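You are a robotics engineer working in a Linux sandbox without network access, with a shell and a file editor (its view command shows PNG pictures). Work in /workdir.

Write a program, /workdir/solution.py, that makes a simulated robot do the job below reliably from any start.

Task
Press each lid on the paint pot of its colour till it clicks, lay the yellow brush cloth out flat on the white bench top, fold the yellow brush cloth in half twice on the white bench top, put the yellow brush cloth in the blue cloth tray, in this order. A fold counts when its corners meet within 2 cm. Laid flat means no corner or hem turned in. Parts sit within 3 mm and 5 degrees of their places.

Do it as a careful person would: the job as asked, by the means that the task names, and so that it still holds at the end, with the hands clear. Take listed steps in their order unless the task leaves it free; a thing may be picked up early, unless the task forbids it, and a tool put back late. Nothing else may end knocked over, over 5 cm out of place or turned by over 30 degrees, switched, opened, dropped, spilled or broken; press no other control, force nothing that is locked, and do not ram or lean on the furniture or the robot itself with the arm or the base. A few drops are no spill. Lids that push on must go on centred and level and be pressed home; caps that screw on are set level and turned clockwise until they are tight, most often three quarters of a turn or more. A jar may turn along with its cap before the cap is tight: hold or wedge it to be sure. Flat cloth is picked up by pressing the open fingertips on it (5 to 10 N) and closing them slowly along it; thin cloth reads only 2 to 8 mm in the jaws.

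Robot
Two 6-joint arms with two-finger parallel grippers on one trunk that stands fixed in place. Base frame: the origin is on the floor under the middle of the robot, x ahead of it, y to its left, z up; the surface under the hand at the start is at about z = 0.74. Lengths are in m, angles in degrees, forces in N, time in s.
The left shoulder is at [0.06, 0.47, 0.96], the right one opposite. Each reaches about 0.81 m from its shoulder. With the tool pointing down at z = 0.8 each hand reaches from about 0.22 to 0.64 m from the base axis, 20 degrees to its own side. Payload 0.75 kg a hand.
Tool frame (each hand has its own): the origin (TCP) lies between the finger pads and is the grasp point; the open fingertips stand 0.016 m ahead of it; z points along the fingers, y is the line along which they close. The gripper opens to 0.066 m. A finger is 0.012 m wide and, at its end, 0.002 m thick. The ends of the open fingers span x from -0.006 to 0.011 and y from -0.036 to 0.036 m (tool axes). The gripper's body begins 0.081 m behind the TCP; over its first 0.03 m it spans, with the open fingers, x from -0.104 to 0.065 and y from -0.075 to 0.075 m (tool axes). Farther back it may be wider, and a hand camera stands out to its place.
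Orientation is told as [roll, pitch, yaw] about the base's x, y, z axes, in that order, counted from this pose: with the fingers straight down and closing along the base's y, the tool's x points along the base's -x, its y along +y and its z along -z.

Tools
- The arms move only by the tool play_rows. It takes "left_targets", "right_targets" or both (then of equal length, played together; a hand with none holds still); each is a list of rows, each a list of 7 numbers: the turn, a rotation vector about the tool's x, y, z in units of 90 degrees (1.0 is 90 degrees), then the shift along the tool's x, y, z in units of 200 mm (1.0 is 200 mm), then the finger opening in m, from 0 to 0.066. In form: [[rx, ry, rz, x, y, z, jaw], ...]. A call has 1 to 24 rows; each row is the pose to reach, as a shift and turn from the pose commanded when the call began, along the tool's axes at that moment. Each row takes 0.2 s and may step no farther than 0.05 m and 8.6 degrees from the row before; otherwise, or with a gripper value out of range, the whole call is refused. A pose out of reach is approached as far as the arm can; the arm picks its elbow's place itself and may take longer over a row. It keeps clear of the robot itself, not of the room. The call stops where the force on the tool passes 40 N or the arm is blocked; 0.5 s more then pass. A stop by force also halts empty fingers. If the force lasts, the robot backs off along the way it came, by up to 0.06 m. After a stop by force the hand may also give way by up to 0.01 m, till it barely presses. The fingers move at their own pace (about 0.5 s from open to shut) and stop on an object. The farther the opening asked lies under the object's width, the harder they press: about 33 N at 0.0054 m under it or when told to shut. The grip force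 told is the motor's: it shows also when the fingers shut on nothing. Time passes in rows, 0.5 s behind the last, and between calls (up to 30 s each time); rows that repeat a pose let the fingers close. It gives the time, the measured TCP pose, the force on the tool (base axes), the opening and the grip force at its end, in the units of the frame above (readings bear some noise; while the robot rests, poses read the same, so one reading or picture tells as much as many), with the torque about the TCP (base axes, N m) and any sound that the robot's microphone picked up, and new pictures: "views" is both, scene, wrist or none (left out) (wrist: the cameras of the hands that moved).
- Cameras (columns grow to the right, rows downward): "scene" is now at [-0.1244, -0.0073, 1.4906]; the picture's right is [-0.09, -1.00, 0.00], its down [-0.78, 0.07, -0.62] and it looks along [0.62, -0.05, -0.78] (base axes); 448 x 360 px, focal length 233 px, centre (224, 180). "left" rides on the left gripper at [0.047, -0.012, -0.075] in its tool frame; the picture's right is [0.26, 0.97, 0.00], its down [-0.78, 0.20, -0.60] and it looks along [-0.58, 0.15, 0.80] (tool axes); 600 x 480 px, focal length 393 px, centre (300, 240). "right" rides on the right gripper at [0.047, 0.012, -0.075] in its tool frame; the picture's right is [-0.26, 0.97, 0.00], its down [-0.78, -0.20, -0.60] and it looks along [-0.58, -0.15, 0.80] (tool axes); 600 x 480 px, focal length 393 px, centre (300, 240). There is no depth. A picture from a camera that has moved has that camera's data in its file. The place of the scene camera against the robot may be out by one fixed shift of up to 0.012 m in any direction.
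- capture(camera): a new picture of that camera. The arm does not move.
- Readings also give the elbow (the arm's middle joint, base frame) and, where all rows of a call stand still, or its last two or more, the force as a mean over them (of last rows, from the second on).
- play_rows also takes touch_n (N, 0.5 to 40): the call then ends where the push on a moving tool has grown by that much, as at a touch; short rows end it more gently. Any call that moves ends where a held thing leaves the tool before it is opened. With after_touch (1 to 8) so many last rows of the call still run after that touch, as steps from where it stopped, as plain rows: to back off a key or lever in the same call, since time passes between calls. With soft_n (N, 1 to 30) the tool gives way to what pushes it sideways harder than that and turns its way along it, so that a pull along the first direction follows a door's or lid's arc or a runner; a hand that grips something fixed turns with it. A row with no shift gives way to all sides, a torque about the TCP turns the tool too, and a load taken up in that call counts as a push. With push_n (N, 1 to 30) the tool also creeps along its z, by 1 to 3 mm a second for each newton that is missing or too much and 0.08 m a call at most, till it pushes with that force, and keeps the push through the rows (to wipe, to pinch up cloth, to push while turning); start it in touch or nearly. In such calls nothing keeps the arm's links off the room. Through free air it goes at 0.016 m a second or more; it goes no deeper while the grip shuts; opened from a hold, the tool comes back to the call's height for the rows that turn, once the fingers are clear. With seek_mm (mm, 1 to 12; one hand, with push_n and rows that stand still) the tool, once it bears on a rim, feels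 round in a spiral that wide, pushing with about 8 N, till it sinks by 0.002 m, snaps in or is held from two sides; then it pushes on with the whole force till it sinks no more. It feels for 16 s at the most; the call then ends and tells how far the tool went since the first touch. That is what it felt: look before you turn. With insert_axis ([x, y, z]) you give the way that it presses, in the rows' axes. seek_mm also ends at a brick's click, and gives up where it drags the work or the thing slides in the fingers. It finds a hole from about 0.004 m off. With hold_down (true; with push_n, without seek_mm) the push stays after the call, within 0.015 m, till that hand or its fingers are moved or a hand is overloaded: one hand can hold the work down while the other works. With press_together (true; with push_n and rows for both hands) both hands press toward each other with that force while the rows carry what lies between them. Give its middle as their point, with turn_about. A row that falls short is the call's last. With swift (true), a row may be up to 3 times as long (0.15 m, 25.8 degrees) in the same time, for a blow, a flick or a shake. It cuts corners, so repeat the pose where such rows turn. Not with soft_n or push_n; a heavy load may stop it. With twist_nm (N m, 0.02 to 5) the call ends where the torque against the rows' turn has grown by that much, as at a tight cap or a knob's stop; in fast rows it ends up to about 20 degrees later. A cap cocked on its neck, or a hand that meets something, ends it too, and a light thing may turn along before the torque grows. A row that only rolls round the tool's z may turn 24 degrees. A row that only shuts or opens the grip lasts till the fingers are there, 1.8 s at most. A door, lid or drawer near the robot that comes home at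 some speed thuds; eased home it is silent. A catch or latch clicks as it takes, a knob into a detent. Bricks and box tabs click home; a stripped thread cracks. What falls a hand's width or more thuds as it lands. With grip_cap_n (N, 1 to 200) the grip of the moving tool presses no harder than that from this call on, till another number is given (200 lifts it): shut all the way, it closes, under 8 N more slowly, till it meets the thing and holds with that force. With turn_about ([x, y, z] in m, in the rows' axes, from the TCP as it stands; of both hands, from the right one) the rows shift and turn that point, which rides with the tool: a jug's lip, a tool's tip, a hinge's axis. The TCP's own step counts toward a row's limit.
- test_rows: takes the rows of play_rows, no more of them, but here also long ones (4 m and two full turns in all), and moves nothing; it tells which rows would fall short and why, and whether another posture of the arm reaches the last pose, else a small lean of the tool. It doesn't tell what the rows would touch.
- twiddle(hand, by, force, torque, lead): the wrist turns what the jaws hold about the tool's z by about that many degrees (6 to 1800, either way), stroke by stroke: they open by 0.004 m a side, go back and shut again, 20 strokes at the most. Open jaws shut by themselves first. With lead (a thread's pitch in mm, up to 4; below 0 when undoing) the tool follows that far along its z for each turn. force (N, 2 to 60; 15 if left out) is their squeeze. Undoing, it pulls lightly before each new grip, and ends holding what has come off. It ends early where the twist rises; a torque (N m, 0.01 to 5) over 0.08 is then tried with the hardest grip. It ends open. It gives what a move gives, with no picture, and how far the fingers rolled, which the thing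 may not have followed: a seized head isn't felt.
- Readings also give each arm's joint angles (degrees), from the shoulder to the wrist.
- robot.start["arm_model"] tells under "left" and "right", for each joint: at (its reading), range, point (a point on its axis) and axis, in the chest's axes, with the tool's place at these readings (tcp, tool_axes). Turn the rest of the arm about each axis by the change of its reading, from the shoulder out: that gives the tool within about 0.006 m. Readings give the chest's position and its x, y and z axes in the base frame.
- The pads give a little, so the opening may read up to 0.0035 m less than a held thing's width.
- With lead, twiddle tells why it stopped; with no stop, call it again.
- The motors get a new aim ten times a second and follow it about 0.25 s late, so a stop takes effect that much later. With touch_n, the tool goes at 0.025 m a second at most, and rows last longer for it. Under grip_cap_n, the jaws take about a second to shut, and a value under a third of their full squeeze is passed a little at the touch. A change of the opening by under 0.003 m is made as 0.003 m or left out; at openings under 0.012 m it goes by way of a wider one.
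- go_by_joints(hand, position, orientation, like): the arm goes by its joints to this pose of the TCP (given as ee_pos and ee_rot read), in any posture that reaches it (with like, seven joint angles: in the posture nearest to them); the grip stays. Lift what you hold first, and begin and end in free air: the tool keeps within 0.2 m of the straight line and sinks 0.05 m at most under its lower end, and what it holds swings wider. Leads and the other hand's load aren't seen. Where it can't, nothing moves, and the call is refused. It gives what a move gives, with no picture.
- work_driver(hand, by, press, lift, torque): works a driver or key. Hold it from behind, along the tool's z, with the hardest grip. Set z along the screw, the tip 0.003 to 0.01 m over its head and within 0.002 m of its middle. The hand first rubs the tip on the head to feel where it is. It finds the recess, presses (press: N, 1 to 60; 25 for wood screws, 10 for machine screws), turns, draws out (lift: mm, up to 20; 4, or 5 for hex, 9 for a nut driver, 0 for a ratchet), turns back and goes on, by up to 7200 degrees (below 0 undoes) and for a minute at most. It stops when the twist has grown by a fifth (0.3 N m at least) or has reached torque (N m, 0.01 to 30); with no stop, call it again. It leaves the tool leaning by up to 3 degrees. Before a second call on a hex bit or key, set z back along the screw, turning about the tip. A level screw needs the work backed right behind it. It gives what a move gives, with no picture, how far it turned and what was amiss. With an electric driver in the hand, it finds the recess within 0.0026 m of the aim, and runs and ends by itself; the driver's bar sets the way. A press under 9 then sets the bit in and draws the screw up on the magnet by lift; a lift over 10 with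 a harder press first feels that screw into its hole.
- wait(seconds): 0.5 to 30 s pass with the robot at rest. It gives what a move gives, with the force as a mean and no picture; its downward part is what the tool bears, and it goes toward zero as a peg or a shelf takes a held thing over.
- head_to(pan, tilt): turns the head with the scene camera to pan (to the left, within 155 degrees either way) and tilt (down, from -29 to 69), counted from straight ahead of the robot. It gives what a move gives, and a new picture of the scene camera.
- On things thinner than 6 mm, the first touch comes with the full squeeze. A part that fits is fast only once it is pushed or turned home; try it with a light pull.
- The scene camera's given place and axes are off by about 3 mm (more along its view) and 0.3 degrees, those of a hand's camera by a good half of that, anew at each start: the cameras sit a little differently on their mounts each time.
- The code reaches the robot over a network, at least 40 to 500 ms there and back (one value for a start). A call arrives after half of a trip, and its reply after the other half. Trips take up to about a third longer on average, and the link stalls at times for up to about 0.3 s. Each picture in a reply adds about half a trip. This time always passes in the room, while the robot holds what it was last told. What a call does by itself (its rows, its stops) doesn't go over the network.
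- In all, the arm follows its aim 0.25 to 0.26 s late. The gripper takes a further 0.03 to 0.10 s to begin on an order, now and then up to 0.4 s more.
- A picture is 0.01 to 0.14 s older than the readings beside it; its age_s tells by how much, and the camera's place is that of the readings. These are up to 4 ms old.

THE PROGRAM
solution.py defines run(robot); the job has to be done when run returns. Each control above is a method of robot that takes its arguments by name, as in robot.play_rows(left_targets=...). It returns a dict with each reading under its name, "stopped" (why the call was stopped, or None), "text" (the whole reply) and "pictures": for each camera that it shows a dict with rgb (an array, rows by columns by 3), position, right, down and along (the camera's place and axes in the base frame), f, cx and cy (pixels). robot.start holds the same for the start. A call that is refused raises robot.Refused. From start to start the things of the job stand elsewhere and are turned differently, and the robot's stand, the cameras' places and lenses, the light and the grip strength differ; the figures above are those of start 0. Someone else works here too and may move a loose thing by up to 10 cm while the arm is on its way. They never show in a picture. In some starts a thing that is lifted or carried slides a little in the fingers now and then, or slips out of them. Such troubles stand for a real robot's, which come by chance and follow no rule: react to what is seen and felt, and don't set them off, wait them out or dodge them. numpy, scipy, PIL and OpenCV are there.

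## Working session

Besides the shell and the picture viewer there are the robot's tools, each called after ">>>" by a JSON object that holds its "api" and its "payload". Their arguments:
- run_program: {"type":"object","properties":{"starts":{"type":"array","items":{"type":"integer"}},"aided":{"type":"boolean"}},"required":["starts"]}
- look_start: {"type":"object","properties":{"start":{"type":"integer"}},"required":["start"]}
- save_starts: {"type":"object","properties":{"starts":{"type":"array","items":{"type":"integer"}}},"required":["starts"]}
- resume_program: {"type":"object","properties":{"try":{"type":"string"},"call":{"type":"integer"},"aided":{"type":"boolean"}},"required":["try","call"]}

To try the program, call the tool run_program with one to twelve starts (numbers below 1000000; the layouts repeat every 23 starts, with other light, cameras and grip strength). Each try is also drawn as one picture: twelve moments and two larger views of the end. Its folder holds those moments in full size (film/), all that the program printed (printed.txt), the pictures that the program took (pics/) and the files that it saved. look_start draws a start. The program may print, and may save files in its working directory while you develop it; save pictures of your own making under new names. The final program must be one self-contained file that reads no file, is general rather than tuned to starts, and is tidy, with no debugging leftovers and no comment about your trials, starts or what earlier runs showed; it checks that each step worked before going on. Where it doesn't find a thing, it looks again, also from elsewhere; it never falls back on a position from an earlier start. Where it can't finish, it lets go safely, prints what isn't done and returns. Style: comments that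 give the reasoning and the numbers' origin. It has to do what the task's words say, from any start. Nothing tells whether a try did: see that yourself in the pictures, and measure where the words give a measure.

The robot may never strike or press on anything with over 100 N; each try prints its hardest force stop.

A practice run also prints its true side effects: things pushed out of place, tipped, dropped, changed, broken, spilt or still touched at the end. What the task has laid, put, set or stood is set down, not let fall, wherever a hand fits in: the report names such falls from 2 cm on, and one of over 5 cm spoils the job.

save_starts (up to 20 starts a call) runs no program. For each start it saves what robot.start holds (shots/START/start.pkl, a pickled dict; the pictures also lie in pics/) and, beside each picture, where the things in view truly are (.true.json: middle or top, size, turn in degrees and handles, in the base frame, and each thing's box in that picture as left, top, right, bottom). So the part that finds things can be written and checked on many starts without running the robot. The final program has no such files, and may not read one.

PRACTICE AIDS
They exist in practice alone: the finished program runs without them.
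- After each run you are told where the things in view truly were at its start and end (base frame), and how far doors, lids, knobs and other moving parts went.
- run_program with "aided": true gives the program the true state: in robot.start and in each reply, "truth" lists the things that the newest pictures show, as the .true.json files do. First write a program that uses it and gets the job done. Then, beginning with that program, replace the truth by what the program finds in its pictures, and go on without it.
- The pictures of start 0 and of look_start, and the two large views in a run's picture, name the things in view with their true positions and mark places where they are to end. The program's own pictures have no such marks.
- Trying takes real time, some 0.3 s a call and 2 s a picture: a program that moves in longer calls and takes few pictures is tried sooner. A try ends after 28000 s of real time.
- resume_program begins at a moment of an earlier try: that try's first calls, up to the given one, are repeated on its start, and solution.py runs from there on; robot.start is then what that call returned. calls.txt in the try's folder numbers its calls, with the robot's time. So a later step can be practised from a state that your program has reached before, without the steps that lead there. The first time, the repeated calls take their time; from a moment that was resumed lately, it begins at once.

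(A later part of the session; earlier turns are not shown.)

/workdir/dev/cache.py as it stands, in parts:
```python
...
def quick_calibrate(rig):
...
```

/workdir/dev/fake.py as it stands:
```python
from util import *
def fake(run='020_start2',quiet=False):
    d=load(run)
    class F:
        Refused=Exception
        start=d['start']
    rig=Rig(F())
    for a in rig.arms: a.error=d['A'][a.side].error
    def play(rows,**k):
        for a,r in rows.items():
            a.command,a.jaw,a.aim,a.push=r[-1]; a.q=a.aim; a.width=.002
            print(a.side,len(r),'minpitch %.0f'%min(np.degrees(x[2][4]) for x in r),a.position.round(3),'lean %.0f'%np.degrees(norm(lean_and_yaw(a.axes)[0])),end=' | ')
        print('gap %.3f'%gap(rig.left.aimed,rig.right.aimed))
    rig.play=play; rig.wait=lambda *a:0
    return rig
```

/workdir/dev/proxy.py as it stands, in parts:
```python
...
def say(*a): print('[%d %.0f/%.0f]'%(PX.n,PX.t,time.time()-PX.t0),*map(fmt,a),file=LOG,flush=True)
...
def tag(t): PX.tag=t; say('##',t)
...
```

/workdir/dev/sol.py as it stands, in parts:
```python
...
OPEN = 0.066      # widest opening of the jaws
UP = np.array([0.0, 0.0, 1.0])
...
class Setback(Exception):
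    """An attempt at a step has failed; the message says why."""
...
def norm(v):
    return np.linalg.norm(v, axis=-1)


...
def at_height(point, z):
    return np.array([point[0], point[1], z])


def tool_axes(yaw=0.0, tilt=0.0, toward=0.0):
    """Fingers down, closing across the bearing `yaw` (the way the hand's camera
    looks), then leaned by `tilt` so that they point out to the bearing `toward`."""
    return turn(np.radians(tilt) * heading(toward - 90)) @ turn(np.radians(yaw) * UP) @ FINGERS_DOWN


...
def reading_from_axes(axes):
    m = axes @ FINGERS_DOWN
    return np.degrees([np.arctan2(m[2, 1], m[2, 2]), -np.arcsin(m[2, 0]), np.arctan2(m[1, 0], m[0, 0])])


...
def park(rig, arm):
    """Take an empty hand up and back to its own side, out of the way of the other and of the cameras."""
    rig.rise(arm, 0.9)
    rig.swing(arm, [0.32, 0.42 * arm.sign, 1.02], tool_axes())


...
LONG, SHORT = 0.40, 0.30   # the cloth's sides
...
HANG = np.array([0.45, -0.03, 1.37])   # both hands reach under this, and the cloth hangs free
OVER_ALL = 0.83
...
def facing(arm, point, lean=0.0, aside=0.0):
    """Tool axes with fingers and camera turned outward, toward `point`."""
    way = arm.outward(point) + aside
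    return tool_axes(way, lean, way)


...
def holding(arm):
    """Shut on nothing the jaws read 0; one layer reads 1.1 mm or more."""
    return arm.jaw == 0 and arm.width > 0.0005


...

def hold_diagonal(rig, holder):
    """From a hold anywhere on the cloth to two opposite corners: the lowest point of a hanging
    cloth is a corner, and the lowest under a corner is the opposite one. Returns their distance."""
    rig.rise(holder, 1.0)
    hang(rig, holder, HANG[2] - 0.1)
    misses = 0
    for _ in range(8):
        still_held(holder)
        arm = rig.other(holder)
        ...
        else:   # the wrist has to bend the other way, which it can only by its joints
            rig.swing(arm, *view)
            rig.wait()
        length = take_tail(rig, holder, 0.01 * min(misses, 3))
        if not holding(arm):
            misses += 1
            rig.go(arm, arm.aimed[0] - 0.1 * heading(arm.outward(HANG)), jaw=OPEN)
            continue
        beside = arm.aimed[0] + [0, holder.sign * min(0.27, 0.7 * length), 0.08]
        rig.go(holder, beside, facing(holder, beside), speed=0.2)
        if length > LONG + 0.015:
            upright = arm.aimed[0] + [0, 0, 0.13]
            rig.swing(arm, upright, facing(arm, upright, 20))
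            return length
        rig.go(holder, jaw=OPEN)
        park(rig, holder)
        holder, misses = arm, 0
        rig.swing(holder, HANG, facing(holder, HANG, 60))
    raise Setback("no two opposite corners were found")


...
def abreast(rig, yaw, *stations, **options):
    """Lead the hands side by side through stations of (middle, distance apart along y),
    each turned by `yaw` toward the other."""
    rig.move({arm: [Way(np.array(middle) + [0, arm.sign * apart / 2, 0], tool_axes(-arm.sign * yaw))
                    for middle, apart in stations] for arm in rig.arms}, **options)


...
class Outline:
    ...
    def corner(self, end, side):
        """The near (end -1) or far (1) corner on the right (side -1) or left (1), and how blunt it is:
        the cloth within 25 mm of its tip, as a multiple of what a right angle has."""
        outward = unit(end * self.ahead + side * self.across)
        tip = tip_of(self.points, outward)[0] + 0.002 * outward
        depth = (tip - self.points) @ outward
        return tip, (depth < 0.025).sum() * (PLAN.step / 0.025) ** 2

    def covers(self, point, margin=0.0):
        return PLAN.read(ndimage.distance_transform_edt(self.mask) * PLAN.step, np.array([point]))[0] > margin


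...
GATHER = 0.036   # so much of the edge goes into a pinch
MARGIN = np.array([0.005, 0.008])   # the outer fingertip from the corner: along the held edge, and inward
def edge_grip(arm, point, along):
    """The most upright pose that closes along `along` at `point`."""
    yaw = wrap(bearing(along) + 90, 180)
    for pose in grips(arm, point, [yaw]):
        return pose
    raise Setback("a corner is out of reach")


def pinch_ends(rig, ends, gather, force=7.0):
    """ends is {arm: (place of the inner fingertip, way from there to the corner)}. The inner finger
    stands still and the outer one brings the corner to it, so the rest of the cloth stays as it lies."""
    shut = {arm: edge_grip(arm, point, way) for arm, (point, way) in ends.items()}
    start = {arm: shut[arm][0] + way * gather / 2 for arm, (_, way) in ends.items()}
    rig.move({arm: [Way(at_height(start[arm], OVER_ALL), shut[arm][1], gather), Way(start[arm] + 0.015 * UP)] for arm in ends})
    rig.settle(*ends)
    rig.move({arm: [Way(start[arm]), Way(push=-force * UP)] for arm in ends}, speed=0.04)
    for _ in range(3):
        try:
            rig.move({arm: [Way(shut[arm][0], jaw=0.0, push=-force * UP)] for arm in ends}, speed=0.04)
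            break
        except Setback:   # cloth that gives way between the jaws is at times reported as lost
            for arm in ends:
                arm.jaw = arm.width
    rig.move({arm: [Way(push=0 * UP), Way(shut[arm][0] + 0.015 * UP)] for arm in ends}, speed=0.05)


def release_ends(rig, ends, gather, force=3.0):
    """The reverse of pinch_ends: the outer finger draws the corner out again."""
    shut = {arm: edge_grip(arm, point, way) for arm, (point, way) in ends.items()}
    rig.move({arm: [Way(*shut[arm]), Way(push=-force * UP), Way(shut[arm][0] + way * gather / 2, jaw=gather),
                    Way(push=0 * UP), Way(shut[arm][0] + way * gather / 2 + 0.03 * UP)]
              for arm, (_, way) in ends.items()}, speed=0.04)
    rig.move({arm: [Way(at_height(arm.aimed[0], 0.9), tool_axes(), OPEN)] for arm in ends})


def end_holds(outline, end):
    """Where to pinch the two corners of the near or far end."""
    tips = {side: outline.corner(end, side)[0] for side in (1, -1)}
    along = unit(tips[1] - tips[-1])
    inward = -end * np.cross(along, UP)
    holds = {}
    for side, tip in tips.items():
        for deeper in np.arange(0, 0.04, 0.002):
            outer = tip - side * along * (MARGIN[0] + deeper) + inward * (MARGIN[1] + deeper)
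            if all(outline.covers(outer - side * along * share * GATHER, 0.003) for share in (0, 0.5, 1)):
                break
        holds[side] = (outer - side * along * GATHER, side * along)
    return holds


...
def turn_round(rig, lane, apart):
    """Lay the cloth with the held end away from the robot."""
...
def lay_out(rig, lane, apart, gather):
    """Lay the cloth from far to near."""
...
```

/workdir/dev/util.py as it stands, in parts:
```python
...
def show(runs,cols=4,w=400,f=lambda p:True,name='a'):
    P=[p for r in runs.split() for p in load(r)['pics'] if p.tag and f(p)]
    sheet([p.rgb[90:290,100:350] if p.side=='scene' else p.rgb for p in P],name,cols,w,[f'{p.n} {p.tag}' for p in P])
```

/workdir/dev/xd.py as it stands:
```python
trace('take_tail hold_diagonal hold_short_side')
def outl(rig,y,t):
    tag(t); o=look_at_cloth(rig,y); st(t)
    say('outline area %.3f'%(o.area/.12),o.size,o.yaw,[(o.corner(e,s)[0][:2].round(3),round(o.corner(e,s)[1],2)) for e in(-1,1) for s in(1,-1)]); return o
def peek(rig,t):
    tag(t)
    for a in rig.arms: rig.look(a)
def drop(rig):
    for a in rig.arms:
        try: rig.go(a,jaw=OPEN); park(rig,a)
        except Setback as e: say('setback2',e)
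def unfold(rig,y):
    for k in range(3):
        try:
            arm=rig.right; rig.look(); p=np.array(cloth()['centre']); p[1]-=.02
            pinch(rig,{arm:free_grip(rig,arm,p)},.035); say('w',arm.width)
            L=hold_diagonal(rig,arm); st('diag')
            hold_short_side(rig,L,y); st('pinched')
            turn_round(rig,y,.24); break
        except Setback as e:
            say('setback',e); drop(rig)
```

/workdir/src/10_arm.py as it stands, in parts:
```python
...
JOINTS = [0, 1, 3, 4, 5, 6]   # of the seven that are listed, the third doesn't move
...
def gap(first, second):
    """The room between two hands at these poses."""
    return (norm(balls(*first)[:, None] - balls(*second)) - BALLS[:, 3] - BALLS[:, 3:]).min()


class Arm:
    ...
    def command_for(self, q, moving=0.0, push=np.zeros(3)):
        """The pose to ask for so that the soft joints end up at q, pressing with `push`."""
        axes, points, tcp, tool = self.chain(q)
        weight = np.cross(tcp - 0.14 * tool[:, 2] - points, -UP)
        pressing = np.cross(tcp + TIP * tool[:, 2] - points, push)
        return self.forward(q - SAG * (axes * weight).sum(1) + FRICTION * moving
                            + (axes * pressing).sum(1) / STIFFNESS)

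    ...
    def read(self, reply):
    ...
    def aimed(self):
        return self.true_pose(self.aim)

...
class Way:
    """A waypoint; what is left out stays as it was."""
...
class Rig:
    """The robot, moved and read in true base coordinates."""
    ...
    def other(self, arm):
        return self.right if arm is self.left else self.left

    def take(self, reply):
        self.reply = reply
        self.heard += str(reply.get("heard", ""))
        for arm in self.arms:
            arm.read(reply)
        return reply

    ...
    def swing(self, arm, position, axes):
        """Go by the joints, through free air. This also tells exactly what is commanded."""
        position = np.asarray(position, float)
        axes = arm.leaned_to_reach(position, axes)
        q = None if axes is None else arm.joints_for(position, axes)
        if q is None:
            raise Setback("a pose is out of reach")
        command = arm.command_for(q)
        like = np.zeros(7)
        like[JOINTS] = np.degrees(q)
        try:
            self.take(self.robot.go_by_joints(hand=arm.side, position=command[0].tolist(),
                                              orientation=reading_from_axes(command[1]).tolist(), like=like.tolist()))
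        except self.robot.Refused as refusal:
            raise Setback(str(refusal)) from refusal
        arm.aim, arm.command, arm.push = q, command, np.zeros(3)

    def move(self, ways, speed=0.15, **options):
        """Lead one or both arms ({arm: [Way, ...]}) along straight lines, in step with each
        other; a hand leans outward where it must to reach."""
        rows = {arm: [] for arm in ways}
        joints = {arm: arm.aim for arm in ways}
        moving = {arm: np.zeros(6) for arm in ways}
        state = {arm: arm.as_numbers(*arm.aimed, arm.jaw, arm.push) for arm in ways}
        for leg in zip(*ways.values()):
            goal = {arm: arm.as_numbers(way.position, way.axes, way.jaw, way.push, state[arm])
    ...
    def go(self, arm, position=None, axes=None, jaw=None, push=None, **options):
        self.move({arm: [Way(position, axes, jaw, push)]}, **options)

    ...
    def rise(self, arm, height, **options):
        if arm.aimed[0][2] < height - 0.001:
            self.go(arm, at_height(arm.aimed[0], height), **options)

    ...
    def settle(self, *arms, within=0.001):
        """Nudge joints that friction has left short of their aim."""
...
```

View /workdir/dev/a.png

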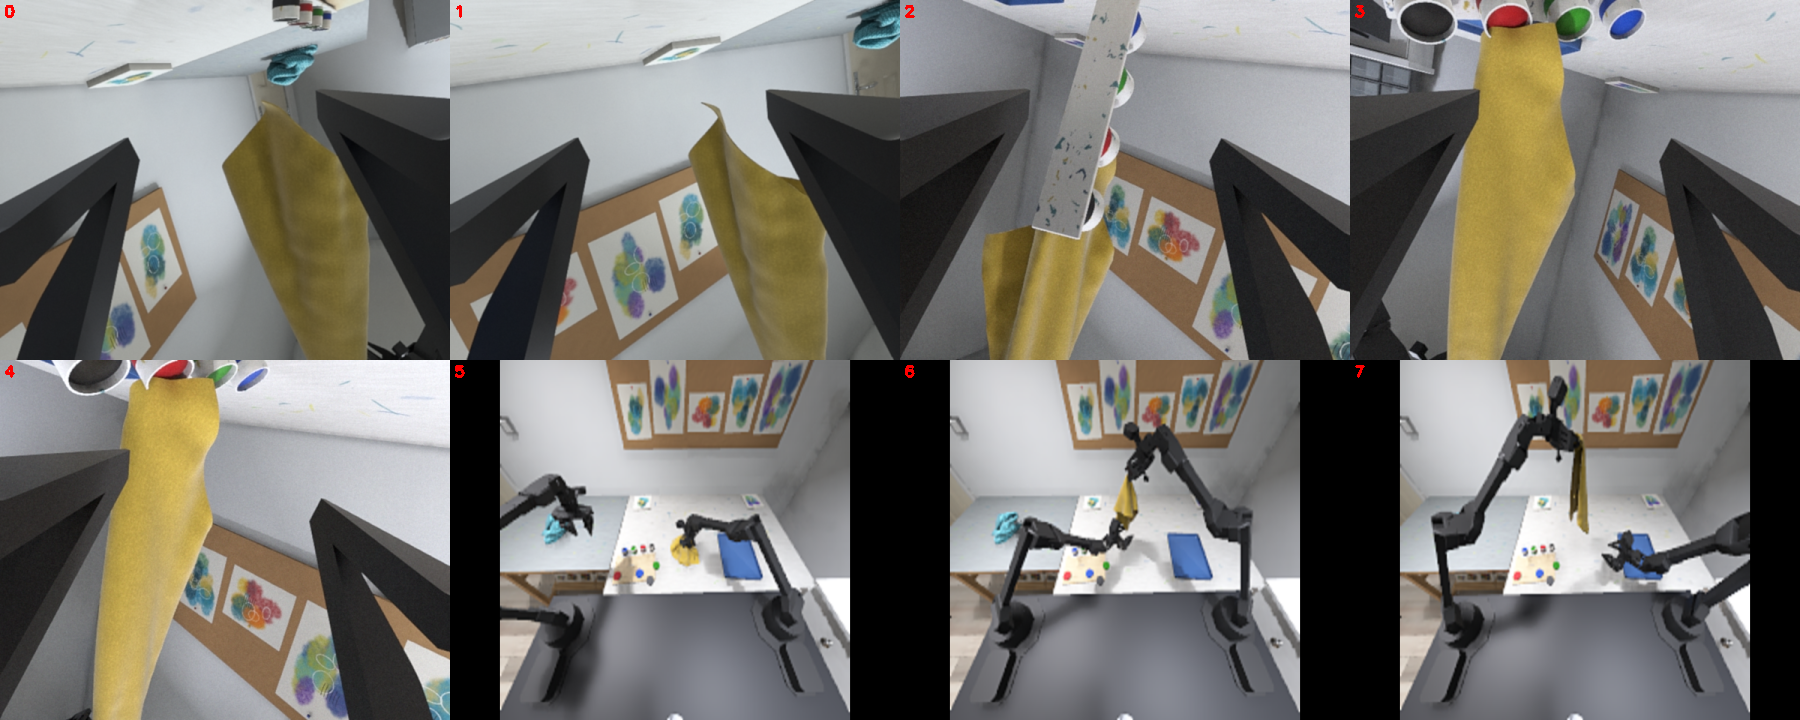

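```bash
cd /workdir
python3 - <<'E'
p='src/10_arm.py'; s=open(p).read()
old=s[s.index("        command = arm.command_for(q)\n        like"):s.index("    def move(self")]
new='''        self.swing_to(arm, q, 2)

    def swing_to(self, arm, q, halvings):
        command = arm.command_for(q)
        like = np.zeros(7)
        like[JOINTS] = np.degrees(q)
        try:
            self.take(self.robot.go_by_joints(hand=arm.side, position=command[0].tolist(),
                                              orientation=reading_from_axes(command[1]).tolist(), like=like.tolist()))
        except self.robot.Refused as refusal:
            if not halvings:
                raise Setback(str(refusal)) from refusal
            # A wide arc is refused for straying from the straight line; its halves stray less.
            self.swing_to(arm, (arm.aim + q) / 2, halvings - 1)
            self.swing_to(arm, q, halvings - 1)
        arm.aim, arm.command, arm.push = q, command, np.zeros(3)

'''
s=s.replace(old,new); open(p,'w').write(s)

p='src/60_unfold.py'; s=open(p).read()
old=s[s.index("        beside = arm.aimed[0] + [0, holder.sign"):s.index('    raise Setback("no two opposite')]
new='''        # Side by side and up. Cloth that falls on the pots snags there, so it is let go of high up.
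        places = {hand: np.array([HANG[0], lane + hand.sign * 0.105, 1.03]) for hand in rig.arms}
        rig.move({arm: [Way(places[arm])], holder: [Way(places[holder] + 0.1 * UP, facing(holder, places[holder]))]}, 0.2)
        rig.swing(arm, places[arm] + 0.12 * UP, facing(arm, places[arm], 20))
        if length > LONG + 0.015:
            return length
        rig.move({hand: [Way(places[hand] + 0.3 * UP, facing(hand, places[hand]))] for hand in rig.arms}, 0.2)
        rig.go(holder, jaw=OPEN)
        rig.move({holder: [Way([0.36, 0.3 * holder.sign, 1.2], tool_axes())], arm: [Way(HANG, facing(arm, HANG))]})
        park(rig, holder)
        holder, misses = arm, 0
'''
s=s.replace(old,new).replace("def hold_diagonal(rig, holder):","def hold_diagonal(rig, holder, lane):")
open(p,'w').write(s)

p='src/70_flat.py'; s=open(p).read()
old=s[s.index("def pinch_ends"):s.index("def release_ends")]
new='''STYLE = dict(force=7.0, step=0.006, inner=1)


def pinch_ends(rig, ends, gather):
    """ends is {arm: (place of the inner fingertip, way from there to the corner)}. The inner finger
    stands still and the outer one brings the corner to it, so the rest of the cloth stays as it lies."""
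    start = {arm: edge_grip(arm, point + way * gather / 2, way) for arm, (point, way) in ends.items()}
    draw = {arm: -way * gather / 2 * STYLE["inner"] for arm, (_, way) in ends.items()}
    rig.move({arm: [Way(at_height(position, OVER_ALL), axes, gather), Way(position + 0.015 * UP)]
              for arm, (position, axes) in start.items()})
    rig.settle(*ends)
    rig.move({arm: [Way(start[arm][0]), Way(push=-STYLE["force"] * UP)] for arm in ends}, speed=0.04)
    shares = np.linspace(0, 1, int(np.ceil(gather / STYLE["step"])) + 1)[1:]
    rig.move({arm: [Way(start[arm][0] + share * draw[arm], jaw=gather * (1 - share)) for share in shares] for arm in ends})
    rig.move({arm: [Way(push=0 * UP), Way(start[arm][0] + draw[arm] + 0.03 * UP)] for arm in ends}, speed=0.06)


'''
s=s.replace(old,new)
s=s.replace('''outer = tip - side * along * (MARGIN[0] + deeper) + inward * (MARGIN[1] + deeper)
            if all(outline.covers(outer - side * along * share * GATHER, 0.003) for share in (0, 0.5, 1)):''','''outer = tip - side * along * (MARGIN[0] + deeper) + inward * (MARGIN[1] + deeper)
            if all(outline.covers(outer - side * along * share * GATHER, 0.003) for share in (0.4, 1)):''')
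open(p,'w').write(s)
E
sed -i 's/hold_diagonal(rig,arm)/hold_diagonal(rig,arm,y)/; s/free_grip(rig,arm,p)},.035)/free_grip(rig,arm,p)},.05)/' dev/xd.py
python3 - <<'E'
p='/workdir/dev/xd.py'; s=open(p).read()
s=s.replace("def drop(rig):\n","""def drop(rig):
    try:
        h=[a for a in rig.arms if holding(a)]
        if len(h)==2: abreast(rig,0,([.5,-.08,1.0],.2),([.53,-.08,.85],.2))
        elif h: rig.rise(rig.other(h[0]),.95); park(rig,rig.other(h[0])); rig.go(h[0],[.5,-.08,1.0],facing(h[0],[.5,-.08,1.0])); rig.go(h[0],[.52,-.08,.83])
    except Setback as e: say('setback1',e)
""")
open(p,'w').write(s)
E
cat > dev/x15.py <<'E'
_rel=release_ends
def release_ends(rig,*a,**k):
    peek(rig,'prerel'); st('prerel'); _rel(rig,*a,**k)
T=[('F',.036,.005,.01,7,.003,0),('I',.036,.005,.01,4,.006,0),('M',.04,-.01,.01,7,.006,0),('D',.05,.005,.01,4,.006,0),('C',.05,.005,.01,7,.003,0),('E',.05,.005,.01,12,.006,0),
   ('J',.05,.005,.01,7,.006,1),('L',.066,.005,.008,7,.006,0),('B',.066,.005,.008,7,.006,1),('A',.066,.005,.02,7,.006,0)]
def main(robot):
    global GATHER
    rig=Rig(robot); quick_calibrate(rig); st('start'); y=-.08
    unfold(rig,y); k=int(abs(rig.robot.start['left_joint angles'][0])*10)%5; o=None; lays=0
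    for n in range(12):
        if PX.t>560: break
        if o is None: o=outl(rig,y,'laid%d'%n)
        name,GATHER,MARGIN[0],MARGIN[1],STYLE['force'],STYLE['step'],STYLE['inner']=T[k%10]; k+=1
        try:
            h=end_holds(o,-1); ends={a:h[a.sign] for a in rig.arms}; b=[o.corner(-1,s)[1] for s in(1,-1)]
            pinch_ends(rig,ends,GATHER); peek(rig,'pinch'+name); say('TRIAL',name,'blunt',b,'w',[a.width*1000 for a in rig.arms])
            if not all(map(holding,rig.arms)):
                if any(map(holding,rig.arms)): _rel(rig,{a:(p+w*GATHER/2*(1-STYLE['inner']),w) for a,(p,w) in ends.items() if holding(a)},GATHER); o=None
                continue
            apart=min(SHORT-2*(GATHER*(1+STYLE['inner'])/2+MARGIN[0])-GATHER*(1-STYLE['inner']),norm(h[1][0]-h[-1][0])+.02)
            o=None
            if max(b)>1.7: turn_round(rig,y,apart)
            else: lay_out(rig,y,apart,GATHER)
        except Setback as e:
            say('setback',e); drop(rig); o=None
    outl(rig,y,'last')
E
./build.sh dev/cache.py dev/trace.py dev/xc.py dev/xd.py dev/x15.py; cd dev; python3 - <<'E'
from fake import *
import sol
rig=fake()
def sw(arm,q,h): arm.aim=arm.q=q; print('swing',arm.side,arm.position.round(3),np.degrees(q[4]).round(),'gap %.3f'%gap(rig.left.aimed,rig.right.aimed))
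rig.swing_to=sw
for a in rig.arms: rig.swing(a,[.32,.42*a.sign,1.02],tool_axes()); a.jaw=0
Ls=iter([.25,.3,.45])
def st(rig,arm): return []
def mp(lines,top): return at_height(top,top[2]-mp.L)
sol.sight_tail=st; sol.meeting_point=mp; tt=sol.take_tail
def t2(*a): mp.L=next(Ls); return tt(*a)
sol.take_tail=t2; sol.still_held=lambda *a:0
rig.swing(rig.right,[.5,-.1,.76],tool_axes(30)); rig.right.width=.002
import io,contextlib
f=io.StringIO()
with contextlib.redirect_stdout(f): hold_diagonal(rig,rig.right,-.08)
print('\n'.join(l for l in f.getvalue().split('\n') if l and float(l.split('gap')[1])<.12))
E
```

```text
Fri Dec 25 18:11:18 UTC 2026
swing left [0.32 0.42 1.02] 88.0 gap 0.293
swing right [ 0.32 -0.42  1.02] 86.0 gap 0.674
swing right [ 0.5  -0.1   0.76] 74.0 gap 0.450
right 5 minpitch 73 [ 0.45  -0.03   1.096] lean 33 | gap 0.117
left 3 minpitch -36 [ 0.467 -0.052  0.868] lean 80 | gap 0.117
left 6 minpitch -36 [ 0.467 -0.052  0.868] lean 80 | gap 0.117
```

>>> {"api": "run_program", "payload": {"starts": [2,22,0,15,14], "aided": true}}

```text
start 2: the program ran to its end; ended at 562 s after 281 calls; force stops 1, the hardest at 42 N; side effects: none; picture: runs/023_start2/film.png
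truly, at the start (base frame, m): paint pot strip middle [0.428, 0.344, 0.766], turned -94.0 degrees; blue pot lid middle [0.278, 0.209, 0.754], turned 9.0 degrees; green pot lid middle [0.33, 0.284, 0.754], turned 89.0 degrees; red pot lid middle [0.317, 0.375, 0.753], turned -51.0 degrees; black pot lid middle [0.385, 0.122, 0.754], turned 164.0 degrees; yellow brush cloth middle [0.47, -0.113, 0.763], its own corners [[0.386, -0.194, 0.742], [0.472, -0.141, 0.741], [0.557, -0.053, 0.741], [0.376, -0.109, 0.75]], 23% lying open; white bench top top [0.6, -0.23, 0.74], turned -90.0 degrees; cloth tray top [0.418, -0.507, 0.744], turned -78.0 degrees; paint pot board middle [0.361, 0.234, 0.744], turned -96.0 degrees
truly, at the end (base frame, m): paint pot strip middle [0.429, 0.347, 0.766], turned -94.0 degrees; blue pot lid middle [0.279, 0.213, 0.754], turned 9.0 degrees; green pot lid middle [0.331, 0.287, 0.754], turned 89.0 degrees; red pot lid middle [0.318, 0.379, 0.753], turned -51.0 degrees; black pot lid middle [0.385, 0.125, 0.754], turned 164.0 degrees; yellow brush cloth middle [0.528, -0.115, 0.751], its own corners [[0.499, -0.254, 0.743], [0.537, -0.176, 0.741], [0.513, 0.051, 0.741], [0.419, -0.033, 0.742]], 35% lying open; white bench top top [0.6, -0.23, 0.74], turned -90.0 degrees; cloth tray top [0.418, -0.507, 0.744], turned -78.0 degrees; paint pot board middle [0.362, 0.237, 0.744], turned -97.0 degrees; blue cloth tray middle [0.418, -0.507, 0.752], turned -78.0 degrees

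start 22: the program ran to its end; ended at 579 s after 282 calls; force stops 0; side effects: none; picture: runs/023_start22/film.png
truly, at the start (base frame, m): paint pot strip middle [0.456, 0.234, 0.764], turned -81.0 degrees; blue pot lid middle [0.317, 0.209, 0.754], turned 94.0 degrees; green pot lid middle [0.361, 0.108, 0.752], turned -127.0 degrees; red pot lid middle [0.307, 0.344, 0.754], turned 94.0 degrees; black pot lid middle [0.278, 0.14, 0.753], turned -110.0 degrees; yellow brush cloth middle [0.457, -0.088, 0.762], its own corners [[0.377, -0.17, 0.745], [0.474, -0.104, 0.741], [0.532, -0.009, 0.741], [0.395, -0.103, 0.761]], 24% lying open; white bench top top [0.6, -0.23, 0.74], turned -90.0 degrees; cloth tray top [0.421, -0.439, 0.744], turned -93.0 degrees; paint pot board middle [0.359, 0.246, 0.744], turned -86.0 degrees
truly, at the end (base frame, m): paint pot strip middle [0.456, 0.234, 0.764], turned -81.0 degrees; blue pot lid middle [0.317, 0.209, 0.754], turned 94.0 degrees; green pot lid middle [0.361, 0.107, 0.752], turned -130.0 degrees; red pot lid middle [0.307, 0.344, 0.754], turned 94.0 degrees; black pot lid middle [0.278, 0.14, 0.753], turned -110.0 degrees; yellow brush cloth middle [0.58, -0.068, 0.762], its own corners [[0.515, -0.052, 0.781], [0.529, 0.017, 0.741], [0.648, 0.014, 0.741], [0.602, -0.203, 0.758]], 22% lying open; white bench top top [0.6, -0.23, 0.74], turned -90.0 degrees; cloth tray top [0.421, -0.439, 0.744], turned -93.0 degrees; blue cloth tray middle [0.421, -0.439, 0.752], turned -93.0 degrees; paint pot board middle [0.359, 0.246, 0.744], turned -86.0 degrees

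start 0: the program ran to its end; ended at 601 s after 265 calls; force stops 0; side effects: none; picture: runs/023_start0/film.png
truly, at the start (base frame, m): paint pot strip middle [0.441, 0.382, 0.765], turned -73.0 degrees; blue pot lid middle [0.354, 0.2, 0.754], turned 95.0 degrees; green pot lid middle [0.365, 0.109, 0.754], turned -119.0 degrees; red pot lid middle [0.316, 0.373, 0.751], turned 53.0 degrees; black pot lid middle [0.347, 0.267, 0.754], turned 95.0 degrees; yellow brush cloth middle [0.495, -0.048, 0.763], its own corners [[0.417, -0.129, 0.741], [0.49, -0.067, 0.741], [0.587, 0.026, 0.747], [0.415, -0.086, 0.757]], 22% lying open; white bench top top [0.6, -0.23, 0.74], turned -90.0 degrees; cloth tray top [0.457, -0.447, 0.744], turned -116.0 degrees; paint pot board middle [0.395, 0.238, 0.744], turned -85.0 degrees
truly, at the end (base frame, m): paint pot strip middle [0.441, 0.382, 0.765], turned -73.0 degrees; blue pot lid middle [0.354, 0.2, 0.754], turned 95.0 degrees; green pot lid middle [0.365, 0.109, 0.754], turned -119.0 degrees; red pot lid middle [0.316, 0.373, 0.751], turned 53.0 degrees; black pot lid middle [0.347, 0.267, 0.754], turned 95.0 degrees; yellow brush cloth middle [0.502, -0.056, 0.759], its own corners [[0.477, -0.129, 0.75], [0.46, 0.14, 0.75], [0.386, -0.042, 0.741], [0.496, -0.046, 0.803]], 29% lying open; white bench top top [0.6, -0.23, 0.74], turned -90.0 degrees; cloth tray top [0.457, -0.447, 0.744], turned -116.0 degrees; paint pot board middle [0.395, 0.238, 0.744], turned -85.0 degrees; blue cloth tray middle [0.457, -0.447, 0.752], turned -116.0 degrees

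start 15: the program ran to its end; ended at 540 s after 266 calls; force stops 0; side effects: none; picture: runs/023_start15/film.png
truly, at the start (base frame, m): paint pot strip middle [0.457, 0.332, 0.764], turned 96.0 degrees; blue pot lid middle [0.271, 0.199, 0.753], turned -78.0 degrees; green pot lid middle [0.344, 0.152, 0.754], turned 94.0 degrees; red pot lid middle [0.329, 0.351, 0.754], turned 130.0 degrees; black pot lid middle [0.316, 0.268, 0.754], turned 91.0 degrees; yellow brush cloth middle [0.457, -0.088, 0.762], its own corners [[0.377, -0.17, 0.745], [0.474, -0.104, 0.741], [0.532, -0.009, 0.741], [0.395, -0.103, 0.761]], 24% lying open; white bench top top [0.6, -0.23, 0.74], turned -90.0 degrees; cloth tray top [0.428, -0.404, 0.744], turned -100.0 degrees; paint pot board middle [0.362, 0.235, 0.744], turned -89.0 degrees
truly, at the end (base frame, m): paint pot strip middle [0.457, 0.332, 0.764], turned 96.0 degrees; blue pot lid middle [0.271, 0.199, 0.753], turned -78.0 degrees; green pot lid middle [0.344, 0.152, 0.754], turned 94.0 degrees; red pot lid middle [0.329, 0.351, 0.754], turned 130.0 degrees; black pot lid middle [0.316, 0.268, 0.754], turned 91.0 degrees; yellow brush cloth middle [0.518, -0.055, 0.753], its own corners [[0.539, 0.038, 0.77], [0.368, 0.029, 0.741], [0.431, -0.082, 0.741], [0.56, -0.195, 0.75]], 37% lying open; white bench top top [0.6, -0.23, 0.74], turned -90.0 degrees; cloth tray top [0.428, -0.404, 0.744], turned -100.0 degrees; paint pot board middle [0.362, 0.235, 0.744], turned -89.0 degrees; blue cloth tray middle [0.428, -0.404, 0.752], turned -100.0 degrees
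<run_path>.Setback: an arm couldn't follow its path

start 14: the program ran to its end; ended at 598 s after 268 calls; force stops 1, the hardest at 40 N; side effects: none; picture: runs/023_start14/film.png
truly, at the start (base frame, m): paint pot strip middle [0.447, 0.351, 0.766], turned 83.0 degrees; blue pot lid middle [0.34, 0.212, 0.754], turned 90.0 degrees; green pot lid middle [0.341, 0.144, 0.754], turned 90.0 degrees; red pot lid middle [0.447, 0.161, 0.754], turned 44.0 degrees; black pot lid middle [0.34, 0.28, 0.754], turned 90.0 degrees; yellow brush cloth middle [0.505, -0.092, 0.765], its own corners [[0.442, -0.18, 0.744], [0.517, -0.102, 0.741], [0.56, -0.021, 0.741], [0.42, -0.057, 0.741]], 20% lying open; white bench top top [0.6, -0.23, 0.74], turned -90.0 degrees; cloth tray top [0.419, -0.444, 0.744], turned -104.0 degrees; paint pot board middle [0.385, 0.246, 0.744], turned -90.0 degrees
truly, at the end (base frame, m): paint pot strip middle [0.447, 0.351, 0.766], turned 83.0 degrees; blue pot lid middle [0.34, 0.212, 0.754], turned 90.0 degrees; green pot lid middle [0.341, 0.144, 0.754], turned 90.0 degrees; red pot lid middle [0.447, 0.161, 0.754], turned 44.0 degrees; black pot lid middle [0.34, 0.28, 0.754], turned 90.0 degrees; yellow brush cloth middle [0.584, -0.074, 0.749], its own corners [[0.558, -0.259, 0.745], [0.516, -0.016, 0.741], [0.56, 0.077, 0.741], [0.533, -0.081, 0.764]], 36% lying open; white bench top top [0.6, -0.23, 0.74], turned -90.0 degrees; cloth tray top [0.419, -0.444, 0.744], turned -104.0 degrees; paint pot board middle [0.385, 0.246, 0.744], turned -90.0 degrees; blue cloth tray middle [0.419, -0.444, 0.752], turned -104.0 degrees
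```

```bash
cd /workdir; dev/sm 023 2 22 0 15 14 | sed -E 's/ w \[0.06[0-9]*, 0.06[0-9]*\]//g'; cd dev; python3 -c "
from util import *
show('023_start2 023_start22 023_start0 023_start15 023_start14',cols=8,w=240,f=lambda p:p.side=='scene' and p.n>4 and p.tag.startswith(('laid','last','hold_sh')))
"
```

```text
== 2
[3] start open 0.23;[25] tail 0.25;[43] tail 0.4334;[55] tail 0.4331;[60] diag open 0.17 w [0.002, 0.0008];[75] pinched open 0.41 w [0.002, 0.0016];[87] laid0 open 0.66;[96] TRIAL C blunt [1.299, 1.152] w [2.4, 0];[105] laid1 open 0.66;[114] TRIAL E blunt [1.318, 1.056] w [4.4, 2.4];[122] prerel open 0.83 w [0.0024, 0.0024];[131] laid2 open 0.9;[140] TRIAL J blunt [1.171, 0.672] w [2.8, 2];[148] prerel open 0.69 w [0.0024, 0.0016];[157] laid3 open 0.76;[163] >>  9 (right hand): LEFT;[167] TRIAL L blunt [0.7168, 1.389] w [2, 2.8];[175] prerel open 0.38 w [0.002, 0.0028];[184] laid4 open 0.43;[190] >> stops so far: 1, the hardest at 42 N |  12 (left hand): the force on the tool passed its limit at 42 N (the readings are from after the stop) (hand on the other arm);[190] setback  12 (left hand): the force on the tool passed its limit at 42 N (the readings are from after the stop) (hand on the other arm);[191] >> stops so far: 1, the hardest at 42 N;[192] >> stops so far: 1, the hardest at 42 N;[193] >> stops so far: 1, the hardest at 42 N;[194] >> stops so far: 1, the hardest at 42 N;[195] >> stops so far: 1, the hardest at 42 N;[196] >> stops so far: 1, the hardest at 42 N;[197] >> stops so far: 1, the hardest at 42 N;[198] >> stops so far: 1, the hardest at 42 N;[199] >> stops so far: 1, the hardest at 42 N;[200] >> stops so far: 1, the hardest at 42 N;[201] >> stops so far: 1, the hardest at 42 N;[204] laid5 open 0.35;[204] setback a corner is out of reach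;[205] >> stops so far: 1, the hardest at 42 N;[206] >> stops so far: 1, the hardest at 42 N;[207] >> stops so far: 1, the hardest at 42 N;[208] >> stops so far: 1, the hardest at 42 N;[209] >> stops so far: 1, the hardest at 42 N;[210] >> stops so far: 1, the hardest at 42 N;[211] >> stops so far: 1, the hardest at 42 N;[212] >> stops so far: 1, the hardest at 42 N;[215] laid6 open 0.35;[215] setback a corner is out of reach;[216] >> stops so far: 1, the hardest at 42 N;[217] >> stops so far: 1, the hardest at 42 N;[218] >> stops so far: 1, the hardest at 42 N;[219] >> stops so far: 1, the hardest at 42 N;[220] >> stops so far: 1, the hardest at 42 N;[221] >> stops so far: 1, the hardest at 42 N;[222] >> stops so far: 1, the hardest at 42 N;[223] >> stops so far: 1, the hardest at 42 N;[226] laid7 open 0.35;[226] setback a corner is out of reach;[227] >> stops so far: 1, the hardest at 42 N;[228] >> stops so far: 1, the hardest at 42 N;[229] >> stops so far: 1, the hardest at 42 N;[230] >> stops so far: 1, the hardest at 42 N;[231] >> stops so far: 1, the hardest at 42 N;[232] >> stops so far: 1, the hardest at 42 N;[233] >> stops so far: 1, the hardest at 42 N;[234] >> stops so far: 1, the hardest at 42 N;[237] laid8 open 0.35;[237] setback a corner is out of reach;[238] >> stops so far: 1, the hardest at 42 N;[239] >> stops so far: 1, the hardest at 42 N;[240] >> stops so far: 1, the hardest at 42 N;[241] >> stops so far: 1, the hardest at 42 N;[242] >> stops so far: 1, the hardest at 42 N;[243] >> stops so far: 1, the hardest at 42 N;[244] >> stops so far: 1, the hardest at 42 N;[245] >> stops so far: 1, the hardest at 42 N;[248] laid9 open 0.35;[248] setback a corner is out of reach;[249] >> stops so far: 1, the hardest at 42 N;[250] >> stops so far: 1, the hardest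 at 42 N;[251] >> stops so far: 1, the hardest at 42 N;[252] >> stops so far: 1, the hardest at 42 N;[253] >> stops so far: 1, the hardest at 42 N;[254] >> stops so far: 1, the hardest at 42 N;[255] >> stops so far: 1, the hardest at 42 N;[256] >> stops so far: 1, the hardest at 42 N;[259] laid10 open 0.35;[259] setback a corner is out of reach;[260] >> stops so far: 1, the hardest at 42 N;[261] >> stops so far: 1, the hardest at 42 N;[262] >> stops so far: 1, the hardest at 42 N;[263] >> stops so far: 1, the hardest at 42 N;[264] >> stops so far: 1, the hardest at 42 N;[265] >> stops so far: 1, the hardest at 42 N;[266] >> stops so far: 1, the hardest at 42 N;[267] >> stops so far: 1, the hardest at 42 N;[270] laid11 open 0.35;[270] setback a corner is out of reach;[271] >> stops so far: 1, the hardest at 42 N;[272] >> stops so far: 1, the hardest at 42 N;[273] >> stops so far: 1, the hardest at 42 N;[274] >> stops so far: 1, the hardest at 42 N;[275] >> stops so far: 1, the hardest at 42 N;[276] >> stops so far: 1, the hardest at 42 N;[277] >> stops so far: 1, the hardest at 42 N;[278] >> stops so far: 1, the hardest at 42 N;[281] last open 0.35;
== 22
[3] start open 0.24;[10] >>  5 (right hand): LEFT;[26] tail 0.205;[38] tail 0.2184;[56] tail 0.3338;[76] tail 0.3522;[96] tail 0.3821;[116] tail 0.3709;[136] tail 0.4309;[143] diag open 0.19 w [0.002, 0.0017];[157] pinched open 0.48 w [0.0026, 0.0017];[169] laid0 open 0.33;[175] >>  7 (left hand): LEFT;[176] >>  4 (left hand): LEFT;[180] TRIAL F blunt [1.075, 0.832] w [1.7, 1.7];[188] prerel open 0.28 w [0.0017, 0.0017];[197] laid1 open 0.3;[206] TRIAL I blunt [1.875, 0.9728] w [1.7, 2.3];[218] laid2 open 0.3;[224] >>  6 (left hand): LEFT;[228] TRIAL M blunt [2.195, 1.261] w [0, 2.6];[237] laid3 open 0.31;[243] >>  8 (right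 hand): LEFT;[247] TRIAL D blunt [3.04, 2.822] w [6.3, 2.6];[260] laid4 open 0.22;[260] setback a corner is out of reach;[271] laid5 open 0.22;[271] setback a corner is out of reach;[282] last open 0.22;
== 0
[3] start open 0.22;[25] tail 0.1495;[43] tail 0.429;[50] diag open 0.25 w [0.0019, 0.0019];[79] setback the cloth isn't in the fingers;[110] tail 0.3131;[128] tail 0.4292;[140] tail 0.4285;[152] tail 0.4283;[164] tail 0.4288;[176] tail 0.43;[179] setback the hanging cloth isn't seen;[207] tail 0.2756;[227] tail 0.4377;[234] diag open 0.22 w [0.0016, 0.0016];[249] setback the cloth is out of reach;[265] last open 0.29;
== 15
[3] start open 0.24;[25] tail 0.2499;[43] tail 0.3902;[63] tail 0.3405;[75] tail 0.3432;[87] tail 0.3451;[99] tail 0.3464;[111] tail 0.3437;[114] setback the hanging cloth isn't seen;[145] tail 0.3255;[157] tail 0.3287;[175] tail 0.3587;[197] tail 0.4631;[200] diag open 0.23 w [0.0023, 0.0013];[220] pinched open 0.35 w [0.0018, 0.001];[232] laid0 open 0.37;[233] >> stops so far: 1 |  19 (left hand): the arm was blocked (hand on the other arm);[233] setback  19 (left hand): the arm was blocked (hand on the other arm);[234] >> stops so far: 1;[235] >> stops so far: 1;[236] >> stops so far: 1;[237] >> stops so far: 1;[238] >> stops so far: 1;[239] >> stops so far: 1;[240] >> stops so far: 1;[241] >> stops so far: 1;[242] >> stops so far: 1;[243] >> stops so far: 1;[246] laid1 open 0.37;[247] >> stops so far: 2 |  19 (left hand): the arm was blocked (hand on the other arm);[247] setback  19 (left hand): the arm was blocked (hand on the other arm);[248] >> stops so far: 2;[249] >> stops so far: 2;[250] >> stops so far: 2;[251] >> stops so far: 2;[252] >> stops so far: 2;[253] >> stops so far: 2;[254] >> stops so far: 2;[255] >> stops so far: 2;[256]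 >> stops so far: 2;[257] >> stops so far: 2;[260] laid2 open 0.37;[261] >> stops so far: 2;[261] setback an arm couldn't follow its path;[262] >> stops so far: 2;[263] >> stops so far: 2;[263] setback2 an arm couldn't follow its path;[264] >> stops so far: 2;[265] >> stops so far: 2;[265] setback2 an arm couldn't follow its path;[266] >> stops so far: 2; raise Setback(reply["stopped"] or "an arm couldn't follow its path");<run_path>.Setback: an arm couldn't follow its path;
== 14
[3] start open 0.2;[23] tail 0.1571;[41] tail 0.4379;[46] diag open 0.16 w [0.002, 0.0017];[59] pinched open 0.45 w [0.002, 0.002];[71] laid0 open 0.69;[80] TRIAL I blunt [1.082, 1.171] w [0, 0];[87] >>  8 (left hand): LEFT;[90] TRIAL M blunt [1.082, 1.171] w [0, 0];[99] TRIAL D blunt [1.082, 1.171] w [0, 2.2];[108] laid3 open 0.71;[113] >>  8 (right hand): LEFT;[117] TRIAL C blunt [1.389, 1.101] w [2.8, 3.4];[125] prerel open 0.78 w [0.002, 0.0022];[134] laid4 open 0.83;[140] >>  4 (left hand): LEFT;[144] TRIAL E blunt [1.594, 0.8576] w [1.7, 2.2];[152] prerel open 0.59 w [0.0017, 0.0022];[161] laid5 open 0.62;[167] >> stops so far: 1, the hardest at 40 N |  11 (left hand): the force on the tool passed its limit at 40 N (the readings are from after the stop) (hand on the other arm);[167] setback  11 (left hand): the force on the tool passed its limit at 40 N (the readings are from after the stop) (hand on the other arm);[168] >> stops so far: 1, the hardest at 40 N;[169] >> stops so far: 1, the hardest at 40 N;[170] >> stops so far: 1, the hardest at 40 N;[171] >> stops so far: 1, the hardest at 40 N;[172] >> stops so far: 1, the hardest at 40 N;[173] >> stops so far: 1, the hardest at 40 N;[174] >> stops so far: 1, the hardest at 40 N;[175] >> stops so far: 1, the hardest at 40 N;[176] >> stops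 so far: 1, the hardest at 40 N;[177] >> stops so far: 1, the hardest at 40 N;[178] >> stops so far: 1, the hardest at 40 N;[181] laid6 open 0.28;[181] setback a corner is out of reach;[182] >> stops so far: 1, the hardest at 40 N;[183] >> stops so far: 1, the hardest at 40 N;[184] >> stops so far: 1, the hardest at 40 N;[185] >> stops so far: 1, the hardest at 40 N;[186] >> stops so far: 1, the hardest at 40 N;[187] >> stops so far: 1, the hardest at 40 N;[188] >> stops so far: 1, the hardest at 40 N;[189] >> stops so far: 1, the hardest at 40 N;[192] laid7 open 0.28;[192] setback a corner is out of reach;[193] >> stops so far: 1, the hardest at 40 N;[194] >> stops so far: 1, the hardest at 40 N;[195] >> stops so far: 1, the hardest at 40 N;[196] >> stops so far: 1, the hardest at 40 N;[197] >> stops so far: 1, the hardest at 40 N;[198] >> stops so far: 1, the hardest at 40 N;[199] >> stops so far: 1, the hardest at 40 N;[200] >> stops so far: 1, the hardest at 40 N;[203] laid8 open 0.28;[204] >> stops so far: 1, the hardest at 40 N;[205] >> stops so far: 1, the hardest at 40 N;[206] >> stops so far: 1, the hardest at 40 N;[207] >> stops so far: 1, the hardest at 40 N;[208] >> stops so far: 1, the hardest at 40 N;[209] >> stops so far: 1, the hardest at 40 N;[210] >> stops so far: 1, the hardest at 40 N;[212] TRIAL A blunt [1.075, 1.178] w [4.2, 1.7];[213] >> stops so far: 1, the hardest at 40 N;[214] >> stops so far: 1, the hardest at 40 N;[215] >> stops so far: 1, the hardest at 40 N;[216] >> stops so far: 1, the hardest at 40 N;[217] >> stops so far: 1, the hardest at 40 N;[220] prerel open 0.19 w [0.0042, 0.0017];[221] >> stops so far: 1, the hardest at 40 N;[222] >> stops so far: 1, the hardest at 40 N;[223] >> stops so far: 1, the hardest at 40 N;[224] >> stops so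 far: 1, the hardest at 40 N;[225] >> stops so far: 1, the hardest at 40 N;[226] >> stops so far: 1, the hardest at 40 N;[229] laid9 open 0.28;[230] >> stops so far: 1, the hardest at 40 N;[231] >> stops so far: 1, the hardest at 40 N;[232] >> stops so far: 1, the hardest at 40 N;[233] >> stops so far: 1, the hardest at 40 N;[234] >> stops so far: 1, the hardest at 40 N;[235] >> stops so far: 1, the hardest at 40 N;[236] >> stops so far: 1, the hardest at 40 N;[238] TRIAL F blunt [1.702, 0.2688] w [1.7, 2.2];[239] >> stops so far: 1, the hardest at 40 N;[240] >> stops so far: 1, the hardest at 40 N;[241] >> stops so far: 1, the hardest at 40 N;[242] >> stops so far: 1, the hardest at 40 N;[243] >> stops so far: 1, the hardest at 40 N;[244] >> stops so far: 1, the hardest at 40 N;[245] >> stops so far: 1, the hardest at 40 N;[246] >> stops so far: 1, the hardest at 40 N;[247] >> stops so far: 1, the hardest at 40 N;[250] laid10 open 0.34;[251] >> stops so far: 1, the hardest at 40 N;[252] >> stops so far: 1, the hardest at 40 N;[253] >> stops so far: 1, the hardest at 40 N;[254] >> stops so far: 1, the hardest at 40 N;[255] >> stops so far: 1, the hardest at 40 N;[256] >> stops so far: 1, the hardest at 40 N;[257] >> stops so far: 1, the hardest at 40 N;[259] TRIAL I blunt [4.909, 2.899] w [0, 2.5];[260] >> stops so far: 1, the hardest at 40 N;[261] >> stops so far: 1, the hardest at 40 N;[262] >> stops so far: 1, the hardest at 40 N;[263] >> stops so far: 1, the hardest at 40 N;[264] >> stops so far: 1, the hardest at 40 N;[265] >> stops so far: 1, the hardest at 40 N;[268] last open 0.36;
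```

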